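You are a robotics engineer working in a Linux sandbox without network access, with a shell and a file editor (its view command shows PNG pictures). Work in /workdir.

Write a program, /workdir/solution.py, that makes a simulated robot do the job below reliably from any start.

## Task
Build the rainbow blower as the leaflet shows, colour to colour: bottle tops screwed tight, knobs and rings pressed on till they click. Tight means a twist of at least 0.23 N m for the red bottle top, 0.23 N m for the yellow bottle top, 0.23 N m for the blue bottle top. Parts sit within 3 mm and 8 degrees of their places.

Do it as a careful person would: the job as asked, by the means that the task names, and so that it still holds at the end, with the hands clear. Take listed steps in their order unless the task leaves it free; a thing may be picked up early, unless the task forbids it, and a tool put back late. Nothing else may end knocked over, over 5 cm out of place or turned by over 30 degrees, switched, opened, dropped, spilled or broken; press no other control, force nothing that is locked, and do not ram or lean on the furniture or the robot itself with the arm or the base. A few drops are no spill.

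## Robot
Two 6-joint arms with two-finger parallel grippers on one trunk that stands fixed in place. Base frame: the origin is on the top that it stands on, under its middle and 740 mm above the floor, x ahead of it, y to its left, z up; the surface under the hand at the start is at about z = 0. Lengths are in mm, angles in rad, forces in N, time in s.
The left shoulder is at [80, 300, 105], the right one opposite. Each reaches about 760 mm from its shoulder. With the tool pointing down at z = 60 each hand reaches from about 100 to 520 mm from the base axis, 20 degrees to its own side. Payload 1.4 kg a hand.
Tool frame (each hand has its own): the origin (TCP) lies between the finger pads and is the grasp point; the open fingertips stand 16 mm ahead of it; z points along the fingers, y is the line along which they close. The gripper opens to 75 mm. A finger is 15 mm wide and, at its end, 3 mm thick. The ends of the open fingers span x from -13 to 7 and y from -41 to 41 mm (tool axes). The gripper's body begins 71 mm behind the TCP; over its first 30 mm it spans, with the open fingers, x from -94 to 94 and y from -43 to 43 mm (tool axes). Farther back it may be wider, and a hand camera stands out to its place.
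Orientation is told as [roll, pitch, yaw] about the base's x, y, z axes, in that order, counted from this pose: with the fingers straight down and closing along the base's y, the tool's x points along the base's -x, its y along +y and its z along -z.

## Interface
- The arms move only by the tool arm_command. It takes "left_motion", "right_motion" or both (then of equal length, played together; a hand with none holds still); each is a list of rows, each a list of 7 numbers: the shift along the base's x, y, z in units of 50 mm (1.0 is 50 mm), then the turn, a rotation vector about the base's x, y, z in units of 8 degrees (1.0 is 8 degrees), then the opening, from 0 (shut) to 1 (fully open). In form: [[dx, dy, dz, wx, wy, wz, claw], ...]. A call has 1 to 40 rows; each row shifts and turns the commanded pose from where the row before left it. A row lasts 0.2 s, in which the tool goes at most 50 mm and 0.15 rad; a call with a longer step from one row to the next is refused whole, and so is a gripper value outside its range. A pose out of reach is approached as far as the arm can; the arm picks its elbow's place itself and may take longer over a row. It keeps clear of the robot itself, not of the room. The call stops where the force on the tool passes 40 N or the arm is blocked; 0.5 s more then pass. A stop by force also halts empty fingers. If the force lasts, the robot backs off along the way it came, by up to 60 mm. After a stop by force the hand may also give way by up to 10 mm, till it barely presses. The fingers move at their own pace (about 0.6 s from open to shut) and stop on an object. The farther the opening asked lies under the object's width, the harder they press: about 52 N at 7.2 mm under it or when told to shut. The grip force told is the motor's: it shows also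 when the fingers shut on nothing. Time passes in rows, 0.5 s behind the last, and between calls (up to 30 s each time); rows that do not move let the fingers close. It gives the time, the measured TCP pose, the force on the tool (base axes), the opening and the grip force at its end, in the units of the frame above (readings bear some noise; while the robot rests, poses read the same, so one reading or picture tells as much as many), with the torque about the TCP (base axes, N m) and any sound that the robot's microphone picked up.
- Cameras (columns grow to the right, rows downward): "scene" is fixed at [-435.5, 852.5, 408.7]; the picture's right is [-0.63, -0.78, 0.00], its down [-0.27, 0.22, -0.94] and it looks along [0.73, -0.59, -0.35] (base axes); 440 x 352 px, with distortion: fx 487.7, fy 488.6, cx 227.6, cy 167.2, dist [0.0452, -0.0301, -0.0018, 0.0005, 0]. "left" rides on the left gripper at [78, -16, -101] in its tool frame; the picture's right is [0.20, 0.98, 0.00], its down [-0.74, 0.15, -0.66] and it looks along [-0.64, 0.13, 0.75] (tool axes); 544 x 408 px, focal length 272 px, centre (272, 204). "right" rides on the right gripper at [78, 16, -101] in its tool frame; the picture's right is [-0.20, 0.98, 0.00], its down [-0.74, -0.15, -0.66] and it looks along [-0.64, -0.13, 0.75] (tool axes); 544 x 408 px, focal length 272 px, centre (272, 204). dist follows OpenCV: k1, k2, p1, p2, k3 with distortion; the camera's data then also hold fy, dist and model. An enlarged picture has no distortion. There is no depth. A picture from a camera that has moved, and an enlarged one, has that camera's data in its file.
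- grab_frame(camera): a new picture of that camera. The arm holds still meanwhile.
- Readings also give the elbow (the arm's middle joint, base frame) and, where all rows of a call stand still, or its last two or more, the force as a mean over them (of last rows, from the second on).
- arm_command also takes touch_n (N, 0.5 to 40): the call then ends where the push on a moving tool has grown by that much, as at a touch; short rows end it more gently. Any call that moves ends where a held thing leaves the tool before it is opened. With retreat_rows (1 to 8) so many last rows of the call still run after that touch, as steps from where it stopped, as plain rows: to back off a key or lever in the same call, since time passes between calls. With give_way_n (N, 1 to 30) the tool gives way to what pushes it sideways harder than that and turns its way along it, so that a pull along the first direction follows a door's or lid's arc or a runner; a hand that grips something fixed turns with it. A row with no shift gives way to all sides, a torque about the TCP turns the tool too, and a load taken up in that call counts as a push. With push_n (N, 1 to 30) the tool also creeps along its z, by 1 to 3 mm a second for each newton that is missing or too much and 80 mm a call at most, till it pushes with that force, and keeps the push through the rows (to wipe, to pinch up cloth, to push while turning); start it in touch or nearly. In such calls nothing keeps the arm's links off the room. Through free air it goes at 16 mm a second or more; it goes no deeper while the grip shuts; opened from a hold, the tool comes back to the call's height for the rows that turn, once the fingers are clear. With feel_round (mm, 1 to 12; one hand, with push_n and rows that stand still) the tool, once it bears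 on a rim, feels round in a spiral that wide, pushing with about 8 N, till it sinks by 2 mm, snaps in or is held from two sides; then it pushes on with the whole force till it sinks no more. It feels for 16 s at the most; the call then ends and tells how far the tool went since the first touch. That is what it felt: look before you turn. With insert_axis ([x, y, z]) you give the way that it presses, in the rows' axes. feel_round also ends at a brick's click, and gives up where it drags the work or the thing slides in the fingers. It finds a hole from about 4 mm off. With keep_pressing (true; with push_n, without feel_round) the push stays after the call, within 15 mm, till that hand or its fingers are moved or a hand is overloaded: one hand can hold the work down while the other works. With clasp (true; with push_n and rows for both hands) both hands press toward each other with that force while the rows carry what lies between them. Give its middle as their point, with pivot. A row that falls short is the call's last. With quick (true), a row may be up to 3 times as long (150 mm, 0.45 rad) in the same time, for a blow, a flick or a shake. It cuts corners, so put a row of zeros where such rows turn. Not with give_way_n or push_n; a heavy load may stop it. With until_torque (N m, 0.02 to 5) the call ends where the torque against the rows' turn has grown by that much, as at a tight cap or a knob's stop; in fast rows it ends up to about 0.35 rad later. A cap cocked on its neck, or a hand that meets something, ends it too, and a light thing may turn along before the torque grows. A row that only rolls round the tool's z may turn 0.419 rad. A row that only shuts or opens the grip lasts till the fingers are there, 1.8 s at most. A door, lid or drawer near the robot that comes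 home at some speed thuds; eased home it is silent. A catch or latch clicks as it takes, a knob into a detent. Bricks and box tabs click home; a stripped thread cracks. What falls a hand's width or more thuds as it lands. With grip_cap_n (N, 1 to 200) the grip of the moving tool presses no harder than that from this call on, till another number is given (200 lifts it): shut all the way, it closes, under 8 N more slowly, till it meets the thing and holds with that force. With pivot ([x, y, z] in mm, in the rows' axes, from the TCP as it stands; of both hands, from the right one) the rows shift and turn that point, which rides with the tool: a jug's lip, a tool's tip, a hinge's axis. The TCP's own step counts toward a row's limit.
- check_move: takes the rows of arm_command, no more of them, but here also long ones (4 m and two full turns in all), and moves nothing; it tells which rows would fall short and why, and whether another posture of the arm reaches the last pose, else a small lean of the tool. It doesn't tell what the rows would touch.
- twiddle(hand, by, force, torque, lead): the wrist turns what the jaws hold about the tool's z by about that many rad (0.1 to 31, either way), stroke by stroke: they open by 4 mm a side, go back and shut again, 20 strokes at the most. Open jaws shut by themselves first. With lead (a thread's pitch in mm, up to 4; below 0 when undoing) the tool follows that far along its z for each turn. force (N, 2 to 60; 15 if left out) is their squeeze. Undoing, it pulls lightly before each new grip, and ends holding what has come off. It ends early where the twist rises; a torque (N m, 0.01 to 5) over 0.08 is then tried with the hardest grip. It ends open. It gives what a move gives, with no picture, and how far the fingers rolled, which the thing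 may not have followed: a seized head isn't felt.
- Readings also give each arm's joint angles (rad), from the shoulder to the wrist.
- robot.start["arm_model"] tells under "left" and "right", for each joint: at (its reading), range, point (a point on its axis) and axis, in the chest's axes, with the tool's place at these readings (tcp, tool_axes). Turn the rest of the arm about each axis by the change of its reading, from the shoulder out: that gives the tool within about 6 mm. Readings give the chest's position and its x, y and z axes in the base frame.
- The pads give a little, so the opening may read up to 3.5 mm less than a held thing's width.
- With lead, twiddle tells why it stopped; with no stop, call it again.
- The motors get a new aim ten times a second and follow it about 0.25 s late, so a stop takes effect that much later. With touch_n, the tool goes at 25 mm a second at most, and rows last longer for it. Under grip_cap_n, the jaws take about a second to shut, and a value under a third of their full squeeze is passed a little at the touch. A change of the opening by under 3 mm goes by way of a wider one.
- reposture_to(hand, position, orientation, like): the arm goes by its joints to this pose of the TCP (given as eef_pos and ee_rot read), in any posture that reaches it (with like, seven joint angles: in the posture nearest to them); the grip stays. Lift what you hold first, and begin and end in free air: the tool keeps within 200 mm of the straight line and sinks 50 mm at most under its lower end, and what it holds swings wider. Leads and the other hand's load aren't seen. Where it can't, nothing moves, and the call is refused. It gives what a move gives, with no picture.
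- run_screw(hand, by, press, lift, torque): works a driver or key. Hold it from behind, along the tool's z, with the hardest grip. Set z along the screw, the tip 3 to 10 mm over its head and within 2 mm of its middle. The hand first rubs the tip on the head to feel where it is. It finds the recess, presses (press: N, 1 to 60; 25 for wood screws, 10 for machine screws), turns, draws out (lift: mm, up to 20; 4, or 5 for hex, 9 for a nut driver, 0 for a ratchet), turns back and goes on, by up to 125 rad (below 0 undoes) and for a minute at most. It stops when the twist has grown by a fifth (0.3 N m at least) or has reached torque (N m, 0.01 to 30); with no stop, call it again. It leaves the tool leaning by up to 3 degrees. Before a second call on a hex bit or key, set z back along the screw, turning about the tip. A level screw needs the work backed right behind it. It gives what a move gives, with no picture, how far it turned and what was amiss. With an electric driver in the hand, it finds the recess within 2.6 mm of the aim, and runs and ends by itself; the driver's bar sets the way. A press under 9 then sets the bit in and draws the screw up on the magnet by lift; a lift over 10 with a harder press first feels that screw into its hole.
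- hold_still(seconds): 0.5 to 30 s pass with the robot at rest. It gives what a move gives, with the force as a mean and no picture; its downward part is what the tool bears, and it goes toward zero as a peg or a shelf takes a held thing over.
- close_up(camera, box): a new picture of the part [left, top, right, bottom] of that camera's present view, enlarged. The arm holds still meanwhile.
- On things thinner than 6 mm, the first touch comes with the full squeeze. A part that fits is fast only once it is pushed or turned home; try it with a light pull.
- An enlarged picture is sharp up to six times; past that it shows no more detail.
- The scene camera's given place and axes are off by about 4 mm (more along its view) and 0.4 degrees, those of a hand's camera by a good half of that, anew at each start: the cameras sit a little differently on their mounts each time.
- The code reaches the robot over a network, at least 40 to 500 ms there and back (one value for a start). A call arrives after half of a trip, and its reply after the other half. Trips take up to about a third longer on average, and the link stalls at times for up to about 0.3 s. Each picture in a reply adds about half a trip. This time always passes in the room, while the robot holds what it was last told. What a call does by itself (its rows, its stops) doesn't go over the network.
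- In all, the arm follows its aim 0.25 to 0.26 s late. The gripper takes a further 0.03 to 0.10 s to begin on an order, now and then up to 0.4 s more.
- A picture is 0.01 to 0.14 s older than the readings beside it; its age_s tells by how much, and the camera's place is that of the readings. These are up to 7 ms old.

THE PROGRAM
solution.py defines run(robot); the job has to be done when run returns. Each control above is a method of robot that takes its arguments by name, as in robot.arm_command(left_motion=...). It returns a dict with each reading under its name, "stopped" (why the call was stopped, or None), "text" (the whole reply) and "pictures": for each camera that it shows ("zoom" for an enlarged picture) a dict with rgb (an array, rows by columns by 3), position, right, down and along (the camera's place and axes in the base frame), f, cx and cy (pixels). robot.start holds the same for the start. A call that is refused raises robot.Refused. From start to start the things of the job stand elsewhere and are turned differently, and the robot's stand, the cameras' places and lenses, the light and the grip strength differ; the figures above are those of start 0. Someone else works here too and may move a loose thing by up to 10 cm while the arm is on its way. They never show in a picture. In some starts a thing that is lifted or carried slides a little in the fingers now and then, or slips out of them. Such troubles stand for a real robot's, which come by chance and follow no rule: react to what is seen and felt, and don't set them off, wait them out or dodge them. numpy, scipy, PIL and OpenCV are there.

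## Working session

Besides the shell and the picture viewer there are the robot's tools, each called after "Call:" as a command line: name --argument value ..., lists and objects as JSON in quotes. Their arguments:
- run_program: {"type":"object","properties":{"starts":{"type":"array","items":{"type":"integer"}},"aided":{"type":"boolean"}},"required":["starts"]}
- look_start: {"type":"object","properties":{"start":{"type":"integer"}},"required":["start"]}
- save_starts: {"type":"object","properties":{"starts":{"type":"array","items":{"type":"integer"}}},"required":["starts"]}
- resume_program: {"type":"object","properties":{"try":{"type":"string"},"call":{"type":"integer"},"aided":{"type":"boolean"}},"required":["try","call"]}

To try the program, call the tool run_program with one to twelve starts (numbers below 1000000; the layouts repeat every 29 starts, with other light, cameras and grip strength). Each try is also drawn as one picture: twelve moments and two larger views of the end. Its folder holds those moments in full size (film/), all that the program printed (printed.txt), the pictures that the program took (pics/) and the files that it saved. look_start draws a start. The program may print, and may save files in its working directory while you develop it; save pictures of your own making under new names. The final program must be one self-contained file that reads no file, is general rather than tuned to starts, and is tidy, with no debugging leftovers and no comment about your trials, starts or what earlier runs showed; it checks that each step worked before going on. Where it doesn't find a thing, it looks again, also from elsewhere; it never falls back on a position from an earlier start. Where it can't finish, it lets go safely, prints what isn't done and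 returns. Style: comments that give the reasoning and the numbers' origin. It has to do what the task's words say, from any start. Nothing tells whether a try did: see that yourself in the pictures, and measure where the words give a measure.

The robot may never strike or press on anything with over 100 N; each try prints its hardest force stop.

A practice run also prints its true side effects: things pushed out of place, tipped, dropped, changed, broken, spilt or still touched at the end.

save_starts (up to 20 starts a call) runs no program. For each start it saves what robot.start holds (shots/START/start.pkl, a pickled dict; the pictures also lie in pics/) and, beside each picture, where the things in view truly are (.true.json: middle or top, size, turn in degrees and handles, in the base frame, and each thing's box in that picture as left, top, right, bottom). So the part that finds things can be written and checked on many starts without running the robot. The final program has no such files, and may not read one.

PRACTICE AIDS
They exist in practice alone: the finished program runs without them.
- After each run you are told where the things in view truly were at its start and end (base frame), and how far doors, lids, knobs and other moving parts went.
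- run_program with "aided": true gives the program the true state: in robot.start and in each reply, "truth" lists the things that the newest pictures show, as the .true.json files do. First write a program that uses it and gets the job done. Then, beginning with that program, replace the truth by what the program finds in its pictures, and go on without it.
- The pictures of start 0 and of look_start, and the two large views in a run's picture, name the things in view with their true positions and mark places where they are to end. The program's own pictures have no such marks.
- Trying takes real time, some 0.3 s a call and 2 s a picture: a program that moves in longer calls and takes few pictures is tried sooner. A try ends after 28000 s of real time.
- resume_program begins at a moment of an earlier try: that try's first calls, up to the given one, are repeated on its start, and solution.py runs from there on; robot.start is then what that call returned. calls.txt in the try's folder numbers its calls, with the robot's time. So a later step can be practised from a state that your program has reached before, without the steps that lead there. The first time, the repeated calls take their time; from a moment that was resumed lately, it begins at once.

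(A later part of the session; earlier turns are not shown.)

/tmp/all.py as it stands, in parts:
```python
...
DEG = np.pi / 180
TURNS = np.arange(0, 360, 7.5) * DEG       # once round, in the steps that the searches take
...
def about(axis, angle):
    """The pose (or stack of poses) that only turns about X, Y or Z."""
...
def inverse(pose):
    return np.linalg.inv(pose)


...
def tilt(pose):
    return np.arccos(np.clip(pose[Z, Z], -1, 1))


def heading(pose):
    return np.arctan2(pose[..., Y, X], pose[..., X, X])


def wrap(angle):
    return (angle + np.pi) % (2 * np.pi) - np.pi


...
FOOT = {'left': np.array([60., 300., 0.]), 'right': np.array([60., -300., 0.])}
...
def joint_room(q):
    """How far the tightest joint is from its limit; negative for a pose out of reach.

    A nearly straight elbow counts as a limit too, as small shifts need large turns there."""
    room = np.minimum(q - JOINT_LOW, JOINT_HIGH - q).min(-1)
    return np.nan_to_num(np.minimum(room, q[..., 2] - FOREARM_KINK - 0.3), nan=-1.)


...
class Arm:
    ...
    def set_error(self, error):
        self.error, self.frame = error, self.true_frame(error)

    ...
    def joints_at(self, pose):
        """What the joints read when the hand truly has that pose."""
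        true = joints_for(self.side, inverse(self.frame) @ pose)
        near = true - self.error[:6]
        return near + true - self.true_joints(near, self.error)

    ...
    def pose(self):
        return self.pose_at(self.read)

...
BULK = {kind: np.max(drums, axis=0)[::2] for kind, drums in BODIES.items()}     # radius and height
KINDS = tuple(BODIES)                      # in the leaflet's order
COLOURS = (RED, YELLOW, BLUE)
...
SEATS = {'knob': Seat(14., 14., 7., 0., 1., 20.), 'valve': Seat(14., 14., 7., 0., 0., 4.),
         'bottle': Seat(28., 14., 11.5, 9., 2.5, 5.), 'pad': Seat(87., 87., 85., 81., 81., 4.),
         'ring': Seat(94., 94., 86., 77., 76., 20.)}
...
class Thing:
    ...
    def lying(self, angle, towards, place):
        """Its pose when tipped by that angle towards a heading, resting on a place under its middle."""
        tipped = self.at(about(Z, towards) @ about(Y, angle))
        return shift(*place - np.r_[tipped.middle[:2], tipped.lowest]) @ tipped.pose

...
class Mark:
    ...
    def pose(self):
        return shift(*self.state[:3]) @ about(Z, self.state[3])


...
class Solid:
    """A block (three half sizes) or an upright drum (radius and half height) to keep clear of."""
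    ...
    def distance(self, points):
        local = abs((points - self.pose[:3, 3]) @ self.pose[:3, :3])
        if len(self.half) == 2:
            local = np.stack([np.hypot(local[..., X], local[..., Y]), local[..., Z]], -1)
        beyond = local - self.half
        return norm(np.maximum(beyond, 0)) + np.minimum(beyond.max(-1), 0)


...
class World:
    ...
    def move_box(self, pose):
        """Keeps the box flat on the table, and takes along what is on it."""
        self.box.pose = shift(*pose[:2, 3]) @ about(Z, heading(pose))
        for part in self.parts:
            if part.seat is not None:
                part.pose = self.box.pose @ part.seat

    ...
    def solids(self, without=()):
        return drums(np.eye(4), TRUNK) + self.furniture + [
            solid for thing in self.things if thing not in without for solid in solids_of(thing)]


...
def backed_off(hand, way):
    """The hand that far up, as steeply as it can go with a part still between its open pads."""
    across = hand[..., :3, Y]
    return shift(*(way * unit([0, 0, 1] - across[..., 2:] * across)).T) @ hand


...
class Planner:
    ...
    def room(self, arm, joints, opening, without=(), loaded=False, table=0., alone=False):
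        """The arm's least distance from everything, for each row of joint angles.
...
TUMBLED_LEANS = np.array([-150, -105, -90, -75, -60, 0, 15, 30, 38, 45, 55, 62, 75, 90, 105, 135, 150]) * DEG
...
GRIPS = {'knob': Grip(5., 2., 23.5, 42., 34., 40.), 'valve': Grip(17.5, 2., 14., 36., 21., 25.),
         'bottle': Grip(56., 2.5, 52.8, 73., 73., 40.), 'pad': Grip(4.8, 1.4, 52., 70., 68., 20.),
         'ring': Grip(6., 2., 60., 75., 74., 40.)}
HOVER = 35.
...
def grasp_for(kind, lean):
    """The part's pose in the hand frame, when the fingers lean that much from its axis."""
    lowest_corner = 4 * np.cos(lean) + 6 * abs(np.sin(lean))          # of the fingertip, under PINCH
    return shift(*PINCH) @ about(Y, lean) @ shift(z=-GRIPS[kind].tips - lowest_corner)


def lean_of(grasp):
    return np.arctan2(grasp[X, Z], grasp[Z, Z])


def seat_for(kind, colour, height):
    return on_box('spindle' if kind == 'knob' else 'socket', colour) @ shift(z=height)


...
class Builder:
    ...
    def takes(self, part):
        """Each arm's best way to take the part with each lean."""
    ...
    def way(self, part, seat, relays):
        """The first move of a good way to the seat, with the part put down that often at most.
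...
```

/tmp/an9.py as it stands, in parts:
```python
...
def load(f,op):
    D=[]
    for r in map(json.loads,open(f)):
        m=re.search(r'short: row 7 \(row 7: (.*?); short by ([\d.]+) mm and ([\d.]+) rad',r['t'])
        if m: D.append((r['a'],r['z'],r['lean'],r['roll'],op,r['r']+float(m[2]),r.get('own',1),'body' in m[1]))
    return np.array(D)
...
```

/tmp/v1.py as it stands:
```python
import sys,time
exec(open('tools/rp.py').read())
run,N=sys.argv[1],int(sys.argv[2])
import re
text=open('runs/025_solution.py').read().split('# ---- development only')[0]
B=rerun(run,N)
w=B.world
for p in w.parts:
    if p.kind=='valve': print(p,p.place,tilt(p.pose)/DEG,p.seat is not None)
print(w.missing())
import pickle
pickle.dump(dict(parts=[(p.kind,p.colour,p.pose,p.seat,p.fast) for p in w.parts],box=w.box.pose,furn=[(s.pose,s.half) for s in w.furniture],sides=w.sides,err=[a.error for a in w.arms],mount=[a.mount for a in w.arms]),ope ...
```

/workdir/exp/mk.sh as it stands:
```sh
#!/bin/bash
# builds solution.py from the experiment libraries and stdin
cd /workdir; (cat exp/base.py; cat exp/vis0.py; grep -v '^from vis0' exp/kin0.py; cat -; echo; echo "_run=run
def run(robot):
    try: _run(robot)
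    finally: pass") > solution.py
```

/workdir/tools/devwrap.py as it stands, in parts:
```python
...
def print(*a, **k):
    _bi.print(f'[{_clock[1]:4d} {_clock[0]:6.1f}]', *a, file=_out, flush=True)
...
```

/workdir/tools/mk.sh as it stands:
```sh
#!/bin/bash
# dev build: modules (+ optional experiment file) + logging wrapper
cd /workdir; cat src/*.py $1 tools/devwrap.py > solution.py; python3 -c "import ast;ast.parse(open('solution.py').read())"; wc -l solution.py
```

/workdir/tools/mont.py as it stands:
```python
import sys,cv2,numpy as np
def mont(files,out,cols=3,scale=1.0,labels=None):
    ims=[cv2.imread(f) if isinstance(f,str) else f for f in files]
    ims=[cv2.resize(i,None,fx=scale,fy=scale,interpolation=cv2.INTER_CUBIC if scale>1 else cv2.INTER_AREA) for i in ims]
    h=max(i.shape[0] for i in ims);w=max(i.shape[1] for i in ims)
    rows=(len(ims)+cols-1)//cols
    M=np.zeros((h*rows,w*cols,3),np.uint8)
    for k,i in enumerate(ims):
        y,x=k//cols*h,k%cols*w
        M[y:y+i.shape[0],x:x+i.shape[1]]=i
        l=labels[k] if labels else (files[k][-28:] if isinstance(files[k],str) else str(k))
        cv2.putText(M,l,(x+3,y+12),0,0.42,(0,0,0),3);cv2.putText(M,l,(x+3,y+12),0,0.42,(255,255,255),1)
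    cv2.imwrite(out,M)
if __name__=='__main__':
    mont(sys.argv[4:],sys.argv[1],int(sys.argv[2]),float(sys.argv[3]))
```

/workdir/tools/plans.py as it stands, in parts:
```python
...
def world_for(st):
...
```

```bash
cd /workdir; tools/mk.sh; cat tools/lib.py | head -40; cat > /tmp/tum.py <<'E'
import sys
argv=sys.argv; sys.argv=['x']; __name__='x'
exec(open('/workdir/tools/plans.py').read())
B=world_for('7');W=B.world
for p in W.parts:
    if p.kind=='knob': p.seat=seat_for('knob',p.colour,1);p.fast=True
W.move_box(W.box.pose)
vs=[p for p in W.parts if p.kind=='valve']
for v in vs[1:]: W.parts.remove(v)
v=vs[0]
print('box',W.box.place,heading(W.box.pose)/DEG)
for place,tw in [((465,94),225),((300,-150),0),((300,-150),90),((300,-150),180)]:
    v.pose=v.lying(104*DEG,tw*DEG,np.r_[place,0])
    t0=time.time()
    T=B.takes(v)
    print(place,tw,[(m.arm.side[0],round(lean_of(m.grasp)/DEG),round(m.cost,1)) for m in T])
    seat=W.box.pose@seat_for('valve',2,0)
    for r in range(3):
        m=B.way(v,seat,r); print('  ',r,round(m.cost,1),None if m.grasp is None else round(lean_of(m.grasp)/DEG),None if m.relay is None else m.relay[:3,2:].T.round(2).tolist(),round(time.time()-t0,1))
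E
timeout 500 python3 /tmp/tum.py
```

```text
2259 solution.py
import glob,json,pickle,sys
sys.path.insert(0,'/workdir/tools')
exec(compile(''.join(open(f).read() for f in sorted(glob.glob('/workdir/src/*.py'))),'/tmp/all.py','exec'))
open('/tmp/all.py','w').write(''.join(open(f).read() for f in sorted(glob.glob('/workdir/src/*.py'))))
from mont import mont
np.set_printoptions(precision=2,suppress=True,linewidth=170)
def note(*a): print('  .', *[np.round(x, 2).tolist() if isinstance(x, np.ndarray) else round(x, 2) if isinstance(x, float) else x for x in a])
class Fake:
    def __init__(s,start): s.start=start
def load_run(d):
    L=[json.loads(l) for l in open(d+'/log.jsonl')]
    return pickle.load(open(d+'/start.pkl','rb')),L
def picture(d,r):
    p=dict(list(r['pics'].values())[0]);p['rgb']=cv2.imread(f"{d}/p{r['n']:04d}.png")[...,::-1];return p
KIND={'tap knob':'knob','check valve':'valve','bottle top':'bottle','terry pad':'pad','clamp ring':'ring'}
def truth_things(T):
    out=[]
    for t in T:
        n=t['name'];c=np.array(t['centre'])
        if n=='air box':
            out.append(Thing('box',None,shift(c[0],c[1],0)@about(Z,t['yaw']*DEG)@shift(-10,22,0)));continue
        for k,v in KIND.items():
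            if n.endswith(k):
                th=Thing(v,COLOUR_NAMES.index(n.split()[0]) if v!='valve' else WHITE,shift(c[0],c[1],t['foot_top_z'][0]));th.t=t;out.append(th)
    return out
def all_truth(s,L):
    T={}
    for r in [s]+L:
        for t in r.get('truth') or []: T[(t['name'],tuple(t['centre']))]=t
    return list(T.values())
def draw(view,things,k=1,others=None):
    im=cv2.resize(np.uint8(np.clip(view.rgb[...,::-1],0,255)),None,fx=k,fy=k,interpolation=cv2.INTER_CUBIC)
    cv2.drawContours(im,cv2.findContours(cv2.resize(np.uint8(view.hand),None,fx=k,fy=k),cv2.RETR_LIST,cv2.CHAIN_APPROX_SIMPLE)[0],-1,(255,0,255),1)
    for t in things:
        P=outline(view,t,view.near(t,things if others is None else others))[0]
        for u in view.project(apply(t.pose,P)): cv2.circle(im,tuple(np.int32((u+.5)*k)),0 if k<2 else 1,(0,255,0),-1)
        if len(P): cv2.putText(im,t.kind,tuple(np.int32(view.project(t.place)*k)),0,.4,(255,255,255))
    return im
def replay(d):
    s,L=load_run(d);A={k:Arm(Fake(s),k) for k in FOOT};V=[];whole={}
box [ 322. -250.    0.] -90.0
(465, 94) 225 []
   0 inf None None 0.1
   1 inf None None 0.1
   2 inf None None 0.2
(300, -150) 0 []
   0 inf None None 0.1
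   1 inf None None 0.1
   2 inf None None 0.2
(300, -150) 90 []
   0 inf None None 0.1
   1 inf None None 0.1
   2 inf None None 0.2
(300, -150) 180 []
   0 inf None None 0.1
   1 inf None None 0.2
   2 inf None None 0.2
```

```bash
cd /workdir; cat > /tmp/tum.py <<'E'
import sys
argv=sys.argv; sys.argv=['x']; __name__='x'
exec(open('/workdir/tools/plans.py').read())
B=world_for('7');W=B.world
for p in W.parts:
    if p.kind=='knob': p.seat=seat_for('knob',p.colour,1);p.fast=True
W.move_box(W.box.pose)
vs=[p for p in W.parts if p.kind=='valve']
for v in vs[1:]: W.parts.remove(v)
v=vs[0]
print([(str(p),p.place[:2].round().tolist()) for p in W.parts])
for place,tw in [((465,94),225),((350,350),0)]:
    v.pose=v.lying(104*DEG,tw*DEG,np.r_[place,0])
    arm=W.arms[0]
    for lean in TUMBLED_LEANS:
        grasp=grasp_for('valve',lean)
        hands=v.pose@about(Z,TURNS)@inverse(grasp)
        joints=arm.joints_at(np.array([hands,backed_off(hands,HOVER)]))
        slack=joint_room(joints).min(0)
        fit=(slack>0.07)&(abs(hands[:,Z,Y])<0.55)
        if fit.any():
            r=B.planner.room(arm,joints[0,fit],36,(v,),alone=True)
            print(place,round(lean/DEG),fit.sum(),r.round(1),(np.arccos(hands[fit,Z,Z])/DEG).round())
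E
timeout 500 python3 /tmp/tum.py
```

```text
[('red terry pad', [359.0, -484.0]), ('check valve', [398.0, 29.0]), ('yellow terry pad', [441.0, -524.0]), ('blue terry pad', [525.0, -594.0]), ('red knob', [263.0, -155.0]), ('red bottle top', [127.0, -458.0]), ('red clamp ring', [501.0, 64.0]), ('yellow knob', [263.0, -250.0]), ('yellow bottle top', [510.0, -413.0]), ('blue knob', [263.0, -345.0]), ('blue bottle top', [172.0, -314.0]), ('blue clamp ring', [528.0, -109.0])]
(465, 94) -105 5 [-6.7 -6.1 -4.7 -2.9 -5. ] [ 1.  7. 15. 22. 29.]
(465, 94) -90 5 [-6.5 -4.6 -3.  -4.  -6.1] [14. 16. 20. 26. 33.]
(465, 94) -75 6 [-7.  -5.  -3.1 -2.7 -4.9 -7. ] [30. 29. 30. 33. 37. 41.]
(465, 94) -60 6 [-6.1 -3.5 -2.8 -3.3 -5.5 -7.5] [45. 44. 45. 46. 49. 53.]
(465, 94) 30 5 [-64.6 -68.1 -70.9 -73.1 -74.5] [74. 74. 75. 76. 78.]
(465, 94) 38 6 [-51.3 -54.9 -58.1 -60.9 -63.1 -54.9] [66. 66. 67. 69. 71. 66.]
(465, 94) 45 6 [-38.9 -42.6 -46.1 -49.4 -52.4 -42.6] [59. 59. 61. 62. 65. 59.]
(465, 94) 55 6 [-20.2 -24.1 -28.1 -32.2 -36.3 -24.1] [49. 50. 51. 53. 57. 50.]
(465, 94) 62 6 [ -6.8 -10.8 -15.2 -19.8 -24.6 -10.8] [42. 43. 44. 47. 51. 43.]
(465, 94) 75 6 [-3.4 -3.1 -2.7 -4.9 -7.  -3.8] [29. 30. 33. 37. 41. 30.]
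(465, 94) 90 6 [-4.1 -3.5 -3.  -4.  -6.1 -4.9] [14. 16. 20. 26. 33. 16.]
(465, 94) 105 5 [-5.1 -4.1 -3.6 -2.9 -5. ] [ 1.  7. 15. 22. 29.]
(350, 350) 90 7 [ 3.1  0.6 -1.8 -4.  -6.1 -1.8  0.6] [14. 16. 20. 26. 33. 20. 16.]
(350, 350) 105 9 [ 4.2  1.8 -0.6 -2.8 -5.  -5.  -2.8 -0.6  1.8] [ 1.  7. 15. 22. 29. 29. 22. 15.  7.]
(350, 350) 135 9 [ 3.3  0.9 -1.5 -3.6 -5.6 -5.6 -3.6 -1.5  0.9] [31. 32. 34. 36. 40. 40. 36. 34. 32.]
(350, 350) 150 9 [ 3.3  0.8 -1.5 -3.6 -5.6 -5.6 -3.6 -1.5  0.8] [46. 46. 47. 49. 51. 51. 49. 47. 46.]
```

```bash
cd /workdir; cat > /tmp/tum.py <<'E'
import sys
argv=sys.argv; sys.argv=['x']; __name__='x'
exec(open('/workdir/tools/plans.py').read())
kind,tl,st,n=argv[1],float(argv[2]),argv[3],int(argv[4])
B=world_for(st);W=B.world
for k in KINDS[:KINDS.index(kind)]:
    for c,p in zip(COLOURS,sorted([p for p in W.parts if p.kind==k],key=lambda p:p.colour)):
        p.seat=seat_for(k,c,SEATS[k].home);p.fast=True
W.move_box(W.box.pose)
vs=[p for p in W.parts if p.kind==kind]
for v in vs[1:]: W.parts.remove(v)
v=vs[0]
rng=np.random.default_rng(1);ok=0
for i in range(n):
    while True:
        place=np.r_[rng.uniform([150,-450],[480,450]),0]
        if min(s.distance(place+[0,0,8]) for s in W.solids((v,)))>BULK[kind].max()+15: break
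    tw=rng.uniform(0,360)
    v.pose=v.lying(tl*DEG,tw*DEG,place)
    t0=time.time()
    T=B.takes(v)
    seat=W.box.pose@seat_for(kind,2,SEATS[kind].rest)
    out=[]
    for r in range(3):
        m=B.way(v,seat,r); out.append((round(m.cost,1),None if m.grasp is None else round(lean_of(m.grasp)/DEG),None if m.relay is None else round(tilt(m.relay)/DEG)))
        if m.cost<13+17*r: break
    ok+=np.isfinite(m.cost)
    foot=FOOT['left' if place[1]>0 else 'right'];rel=wrap(tw*DEG-np.arctan2(*(place-foot)[1::-1]))/DEG
    print(place[:2].round(),round(rel),[m.arm.side[0]+str(round(lean_of(m.grasp)/DEG)) for m in T],len(out)-1,out[-1],round(time.time()-t0,1),flush=True)
print(ok,'of',n)
E
timeout 550 python3 /tmp/tum.py valve 104 7 24
```

```text
[319. 405.] 30 ['l90', 'l105', 'l135', 'l150'] 2 (np.float64(18.5), 90, 90) 2.0
[290. 295.] 149 ['l-105', 'l-90', 'l-75', 'l-60'] 1 (np.float64(13.8), -75, 28) 0.4
[399.  34.] 157 ['l-105', 'l-90', 'l-75', 'l-60', 'r-105', 'r-90', 'r90', 'r105', 'r135', 'r150'] 1 (np.float64(13.8), -75, 28) 0.5
[237. 225.] 124 ['l-105', 'l-90', 'l-75', 'l-60', 'l75', 'l90', 'l105', 'r150'] 1 (np.float64(12.5), 75, 28) 0.4
[310. 433.] -42 ['l90', 'l105', 'l135', 'l150'] 2 (np.float64(18.4), 90, 90) 1.9
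[389.  37.] 138 ['l-105', 'l-90', 'l-75', 'l-60', 'r105', 'r135', 'r150'] 1 (np.float64(14.0), -75, 28) 0.4
[203. 423.] 145 ['l-105', 'l-90'] 2 (np.float64(19.8), -105, 90) 3.0
[188. 111.] -25 ['l75', 'l90', 'l105', 'l135', 'l150', 'r-105', 'r-90', 'r-75', 'r-60'] 1 (np.float64(13.7), 75, 28) 0.5
[352. 376.] 0 ['l90', 'l105', 'l135', 'l150'] 2 (np.float64(18.4), 105, 90) 1.9
[324. -37.] -22 ['l-105', 'l-90', 'l90', 'l105', 'l135', 'l150', 'r105', 'r135', 'r150'] 2 (np.float64(18.5), 105, 90) 3.0
[362. 317.] -150 ['l-105', 'l-90', 'l-75', 'l-60'] 1 (np.float64(13.7), -75, 28) 0.4
[236. 306.] -179 ['l-105'] 2 (np.float64(19.8), -105, 90) 2.7
[319. 228.] 69 ['l-105', 'l-90', 'l75', 'l90', 'l105', 'l135', 'l150', 'r150'] 1 (np.float64(12.0), 75, 28) 0.4
[420. 165.] -56 ['l90', 'l105', 'l135', 'l150', 'r-60'] 1 (np.float64(14.7), -60, 28) 0.9
[213. 272.] 79 ['l-105', 'l-90', 'l75', 'l90', 'l105', 'l135'] 1 (np.float64(12.0), 75, 28) 0.4
[177. 320.] -60 ['l75', 'l90', 'l105'] 1 (np.float64(11.9), 75, 28) 0.4
[439. -25.] 63 ['l-90', 'l-75', 'l-60', 'r-105', 'r105', 'r135'] 1 (np.float64(14.0), -75, 28) 0.4
[152. 131.] -40 ['l75', 'l90', 'l105', 'l135', 'l150', 'r-90', 'r-75', 'r-60'] 1 (np.float64(12.9), 75, 28) 0.4
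[221. 125.] -23 ['l90', 'l105', 'l135', 'l150', 'r-90', 'r-75', 'r-60'] 1 (np.float64(15.0), -75, 28) 0.4
[309. 355.] 140 ['l-105', 'l-90', 'l-75', 'l-60', 'l75'] 1 (np.float64(13.9), -75, 28) 0.4
[372. 377.] -76 ['l-105', 'l-90', 'l75', 'l90', 'l105', 'l135', 'l150'] 1 (np.float64(12.1), 75, 28) 0.4
[442. 144.] 111 ['l-105', 'l-90', 'l-75', 'l-60', 'l75', 'l90', 'l105', 'r150'] 1 (np.float64(12.7), 75, 28) 0.5
[237. -71.] -14 ['l-105', 'l-90', 'l-75', 'l-60', 'l75', 'l90', 'l105', 'l135', 'r90', 'r105', 'r135', 'r150'] 1 (np.float64(12.9), 75, 28) 0.5
[389. 138.] -179 ['l-105', 'l-90', 'l-75', 'l-60'] 1 (np.float64(13.7), -75, 28) 0.4
24 of 24
```

```bash
cd /workdir; sed -i 's/^B=rerun(run,N)/B=rerun(run,N,src="\/tmp\/s025.py")/' /tmp/v1.py; python3 - <<'E'
t=open('/workdir/runs/025_solution.py').read()
open('/tmp/s025.py','w').write(t)
E
(timeout 500 python3 /tmp/v1.py 025_start2 264 > /tmp/o2.txt 2>&1 &  timeout 500 python3 /tmp/v1.py 025_start7 198 > /tmp/o7.txt 2>&1; wait); timeout 250 python3 /tmp/v1.py 025_start11 200 >/tmp/o11.txt 2>&1; tail -n 5 /tmp/o2.txt /tmp/o7.txt /tmp/o11.txt;  python3 tools/mont.py view/a.png 3 0.9 runs/025_start2/p0263.png runs/025_start7/p0196.png runs/025_start11/p0199.png runs/025_start2/p0264.png runs/025_start7/p0198.png runs/025_start11/p0200.png
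```

```text
==> /tmp/o2.txt <==
TROUBLE red valve: dropped on purpose
check valve [341.9  568.89  -0.02] 0.0 False
check valve [172.45 157.61   0.02] 0.0 False
check valve [236.4  362.16  14.2 ] 105.43016796897275 False
[]

==> /tmp/o7.txt <==
TROUBLE red valve: dropped on purpose
check valve [425.55 108.33   0.  ] 0.0 False
check valve [134.72 171.79   0.01] 0.0 False
check valve [474.9  104.    14.52] 106.17871154804382 False
[]

==> /tmp/o11.txt <==
TROUBLE red valve: dropped on purpose
check valve [341.85 441.08   0.04] 0.0 False
check valve [131.95 172.02   0.01] 0.0 False
check valve [440.68 249.56  13.94] 104.85360494832692 False
[]
```

View /workdir/view/a.png

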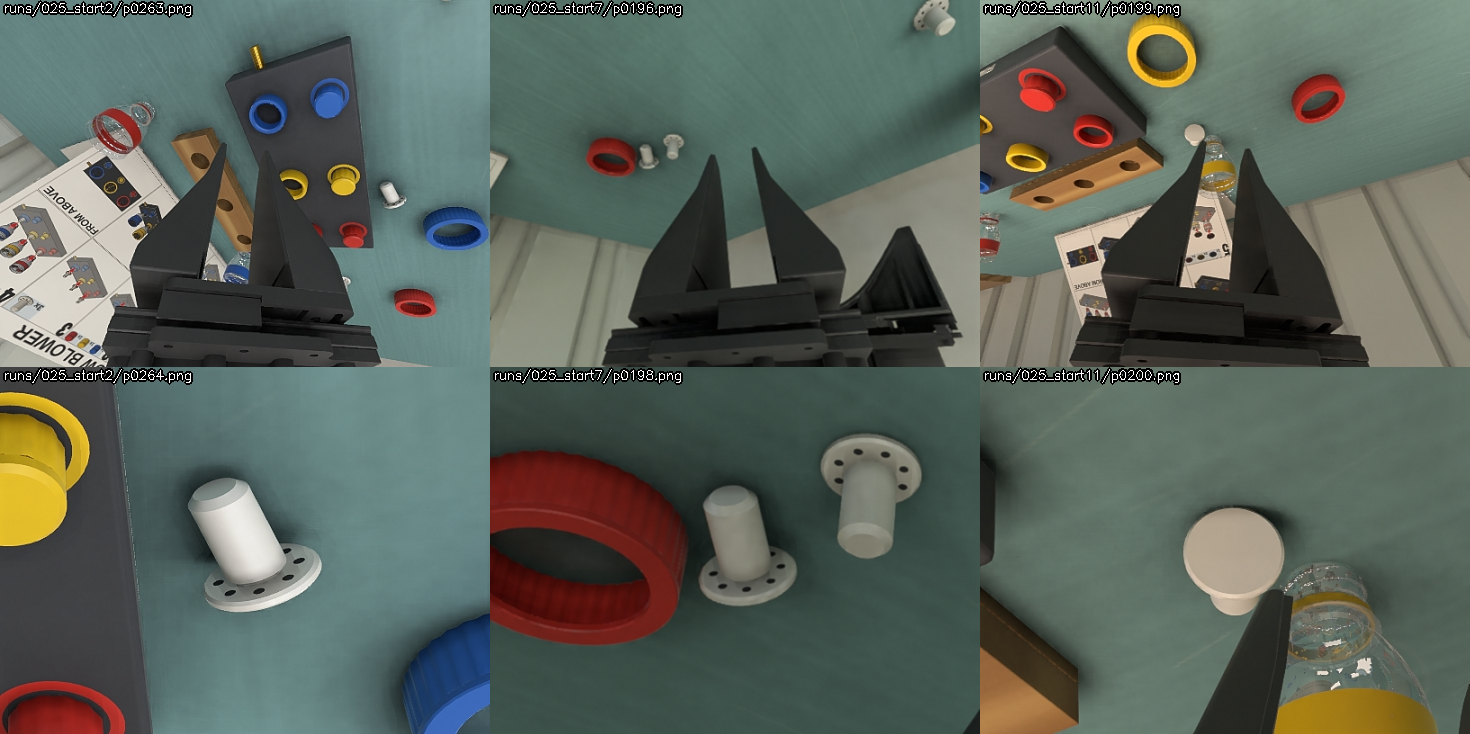

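```bash
cd /workdir; cat > /tmp/tum2.py <<'E'
import sys
argv=sys.argv; sys.argv=['x']; __name__='x'
exec(open('/workdir/tools/plans.py').read())
def load_state(run):
    B=world_for('7');W=B.world;S=pickle.load(open(f'/tmp/state_{run}.pkl','rb'))
    W.parts=[]
    for k,c,pose,seat,fast in S['parts']:
        p=Thing(k,c,pose);p.seat=seat;p.fast=fast;W.parts.append(p)
    W.box.pose=S['box'];W.furniture=[Solid(*f) for f in S['furn']];W.sides=S['sides']
    for a,e,m in zip(W.arms,S['err'],S['mount']): a.mount=m;a.set_error(e)
    return B
for run in ['025_start2','025_start7','025_start11']:
    B=load_state(run);W=B.world
    v=W.parts[-1]
    W.parts=[p for p in W.parts if p.kind!='valve' or p is v]
    for op in (36,26,22):
      out=[]
      for arm in W.arms:
        for lean in TUMBLED_LEANS:
            grasp=grasp_for('valve',lean)
            hands=v.pose@about(Z,TURNS)@inverse(grasp)
            joints=arm.joints_at(np.array([hands,backed_off(hands,HOVER)]))
            slack=joint_room(joints).min(0)
            fit=(slack>0.07)&(abs(hands[:,Z,Y])<0.55)
            if fit.any():
                r=B.planner.room(arm,joints[0,fit],op,(v,),alone=True)
                r2=B.planner.room(arm,joints[1,fit],op,(v,),alone=True)
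                if r.max()>-4: out.append((arm.side[0],round(lean/DEG),round(float(r.max()),1),round(float(r2[r.argmax()]),1)))
      GRIPS['valve']=GRIPS['valve']._replace(opening=op)
      seat=W.box.pose@seat_for('valve',2,0)
      m=B.way(v,seat,2)
      print(run,op,out,len(B.takes(v)),m.cost)
E
timeout 500 python3 /tmp/tum2.py
```

```text
Traceback (most recent call last):
  File "/tmp/tum2.py", line 13, in <module>
    B=load_state(run);W=B.world
  File "/tmp/tum2.py", line 5, in load_state
    B=world_for('7');W=B.world;S=pickle.load(open(f'/tmp/state_{run}.pkl','rb'))
                                             ~~~~^^^^^^^^^^^^^^^^^^^^^^^^^^^^^^
FileNotFoundError: [Errno 2] No such file or directory: '/tmp/state_025_start2.pkl'
```

```bash
cd /workdir; ls /tmp/state*; cat /tmp/o2.txt | tail -12; cat /tmp/v1.py
```

```text
/tmp/state_<function run at 0x7f4a499096c0>.pkl
/tmp/state_<function run at 0x7f8453c316c0>.pkl
/tmp/state_<function run at 0x7fcea4ce16c0>.pkl
TROUBLE red knob: dropped on purpose
TROUBLE red knob: the red knob does not go into its seat
TROUBLE blue knob: the blue knob does not go into its seat
TROUBLE red valve: dropped on purpose
check valve [341.9  568.89  -0.02] 0.0 False
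check valve [172.45 157.61   0.02] 0.0 False
check valve [236.4  362.16  14.2 ] 105.43016796897275 False
[]
import sys,time
exec(open('tools/rp.py').read())
run,N=sys.argv[1],int(sys.argv[2])
import re
text=open('runs/025_solution.py').read().split('# ---- development only')[0]
B=rerun(run,N,src="/tmp/s025.py")
w=B.world
for p in w.parts:
    if p.kind=='valve': print(p,p.place,tilt(p.pose)/DEG,p.seat is not None)
print(w.missing())
import pickle
pickle.dump(dict(parts=[(p.kind,p.colour,p.pose,p.seat,p.fast) for p in w.parts],box=w.box.pose,furn=[(s.pose,s.half) for s in w.furniture],sides=w.sides,err=[a.error for a in w.arms],mount=[a.mount for a in w.arms]),open(f'/tmp/state_{run}.pkl','wb'))
```

```bash
cd /workdir; python3 - <<'E'
import glob,pickle,os
for f in glob.glob('/tmp/state_<*'):
    S=pickle.load(open(f,'rb'));x=round(S['parts'][-1][2][0,3])
    os.rename(f,'/tmp/state_025_start%d.pkl'%{236:2,475:7,441:11}[x])
E
timeout 500 python3 /tmp/tum2.py
```

```text
025_start2 36 [('l', -105, -0.8, 11.2), ('l', -90, -2.1, 13.6), ('l', 105, -3.2, 10.9), ('l', 135, -1.9, 8.2)] 0 inf
025_start2 26 [('l', -105, 2.2, 13.4), ('l', -90, 0.9, 12.3), ('l', 90, -2.5, 17.2), ('l', 105, 0.4, 17.3), ('l', 135, 1.0, 11.3)] 4 22.434213968503734
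025_start2 22 [('l', -105, 2.6, 10.8), ('l', -90, 1.2, 13.6), ('l', -75, -3.5, 9.1), ('l', 90, -1.7, 17.2), ('l', 105, 1.0, 18.5), ('l', 135, 2.8, 12.7), ('l', 150, -2.5, 1.9)] 4 23.455947608236972
025_start7 36 [('l', -105, -3.0, 24.7), ('l', -90, -2.9, 21.6), ('l', -75, -2.3, 20.6), ('l', -60, -2.4, 19.9), ('l', 75, -2.3, 20.6), ('l', 90, -2.7, 21.6), ('l', 105, -2.6, 24.7), ('r', -75, -2.3, 20.6), ('r', -60, -2.4, 19.9)] 0 inf
025_start7 26 [('l', -105, 0.1, 22.7), ('l', -90, 0.2, 22.6), ('l', -75, 0.5, 18.7), ('l', -60, 0.4, 18.0), ('l', 75, 1.2, 15.7), ('l', 90, 1.7, 19.7), ('l', 105, 1.4, 22.7), ('r', -75, 0.5, 18.7), ('r', -60, 0.4, 18.0)] 9 19.50022361396469
025_start7 22 [('l', -105, 1.8, 23.2), ('l', -90, 1.8, 20.3), ('l', -75, 1.3, 16.4), ('l', -60, 0.7, 15.7), ('l', 75, 1.3, 16.4), ('l', 90, 2.2, 17.3), ('l', 105, 2.7, 20.6), ('r', -75, 1.3, 16.4), ('r', -60, 0.7, 15.7)] 9 15.705634322118566
025_start11 36 [] 0 inf
025_start11 26 [] 0 inf
025_start11 22 [('l', 105, -3.2, 2.6), ('l', 135, -3.7, 4.5)] 0 inf
```

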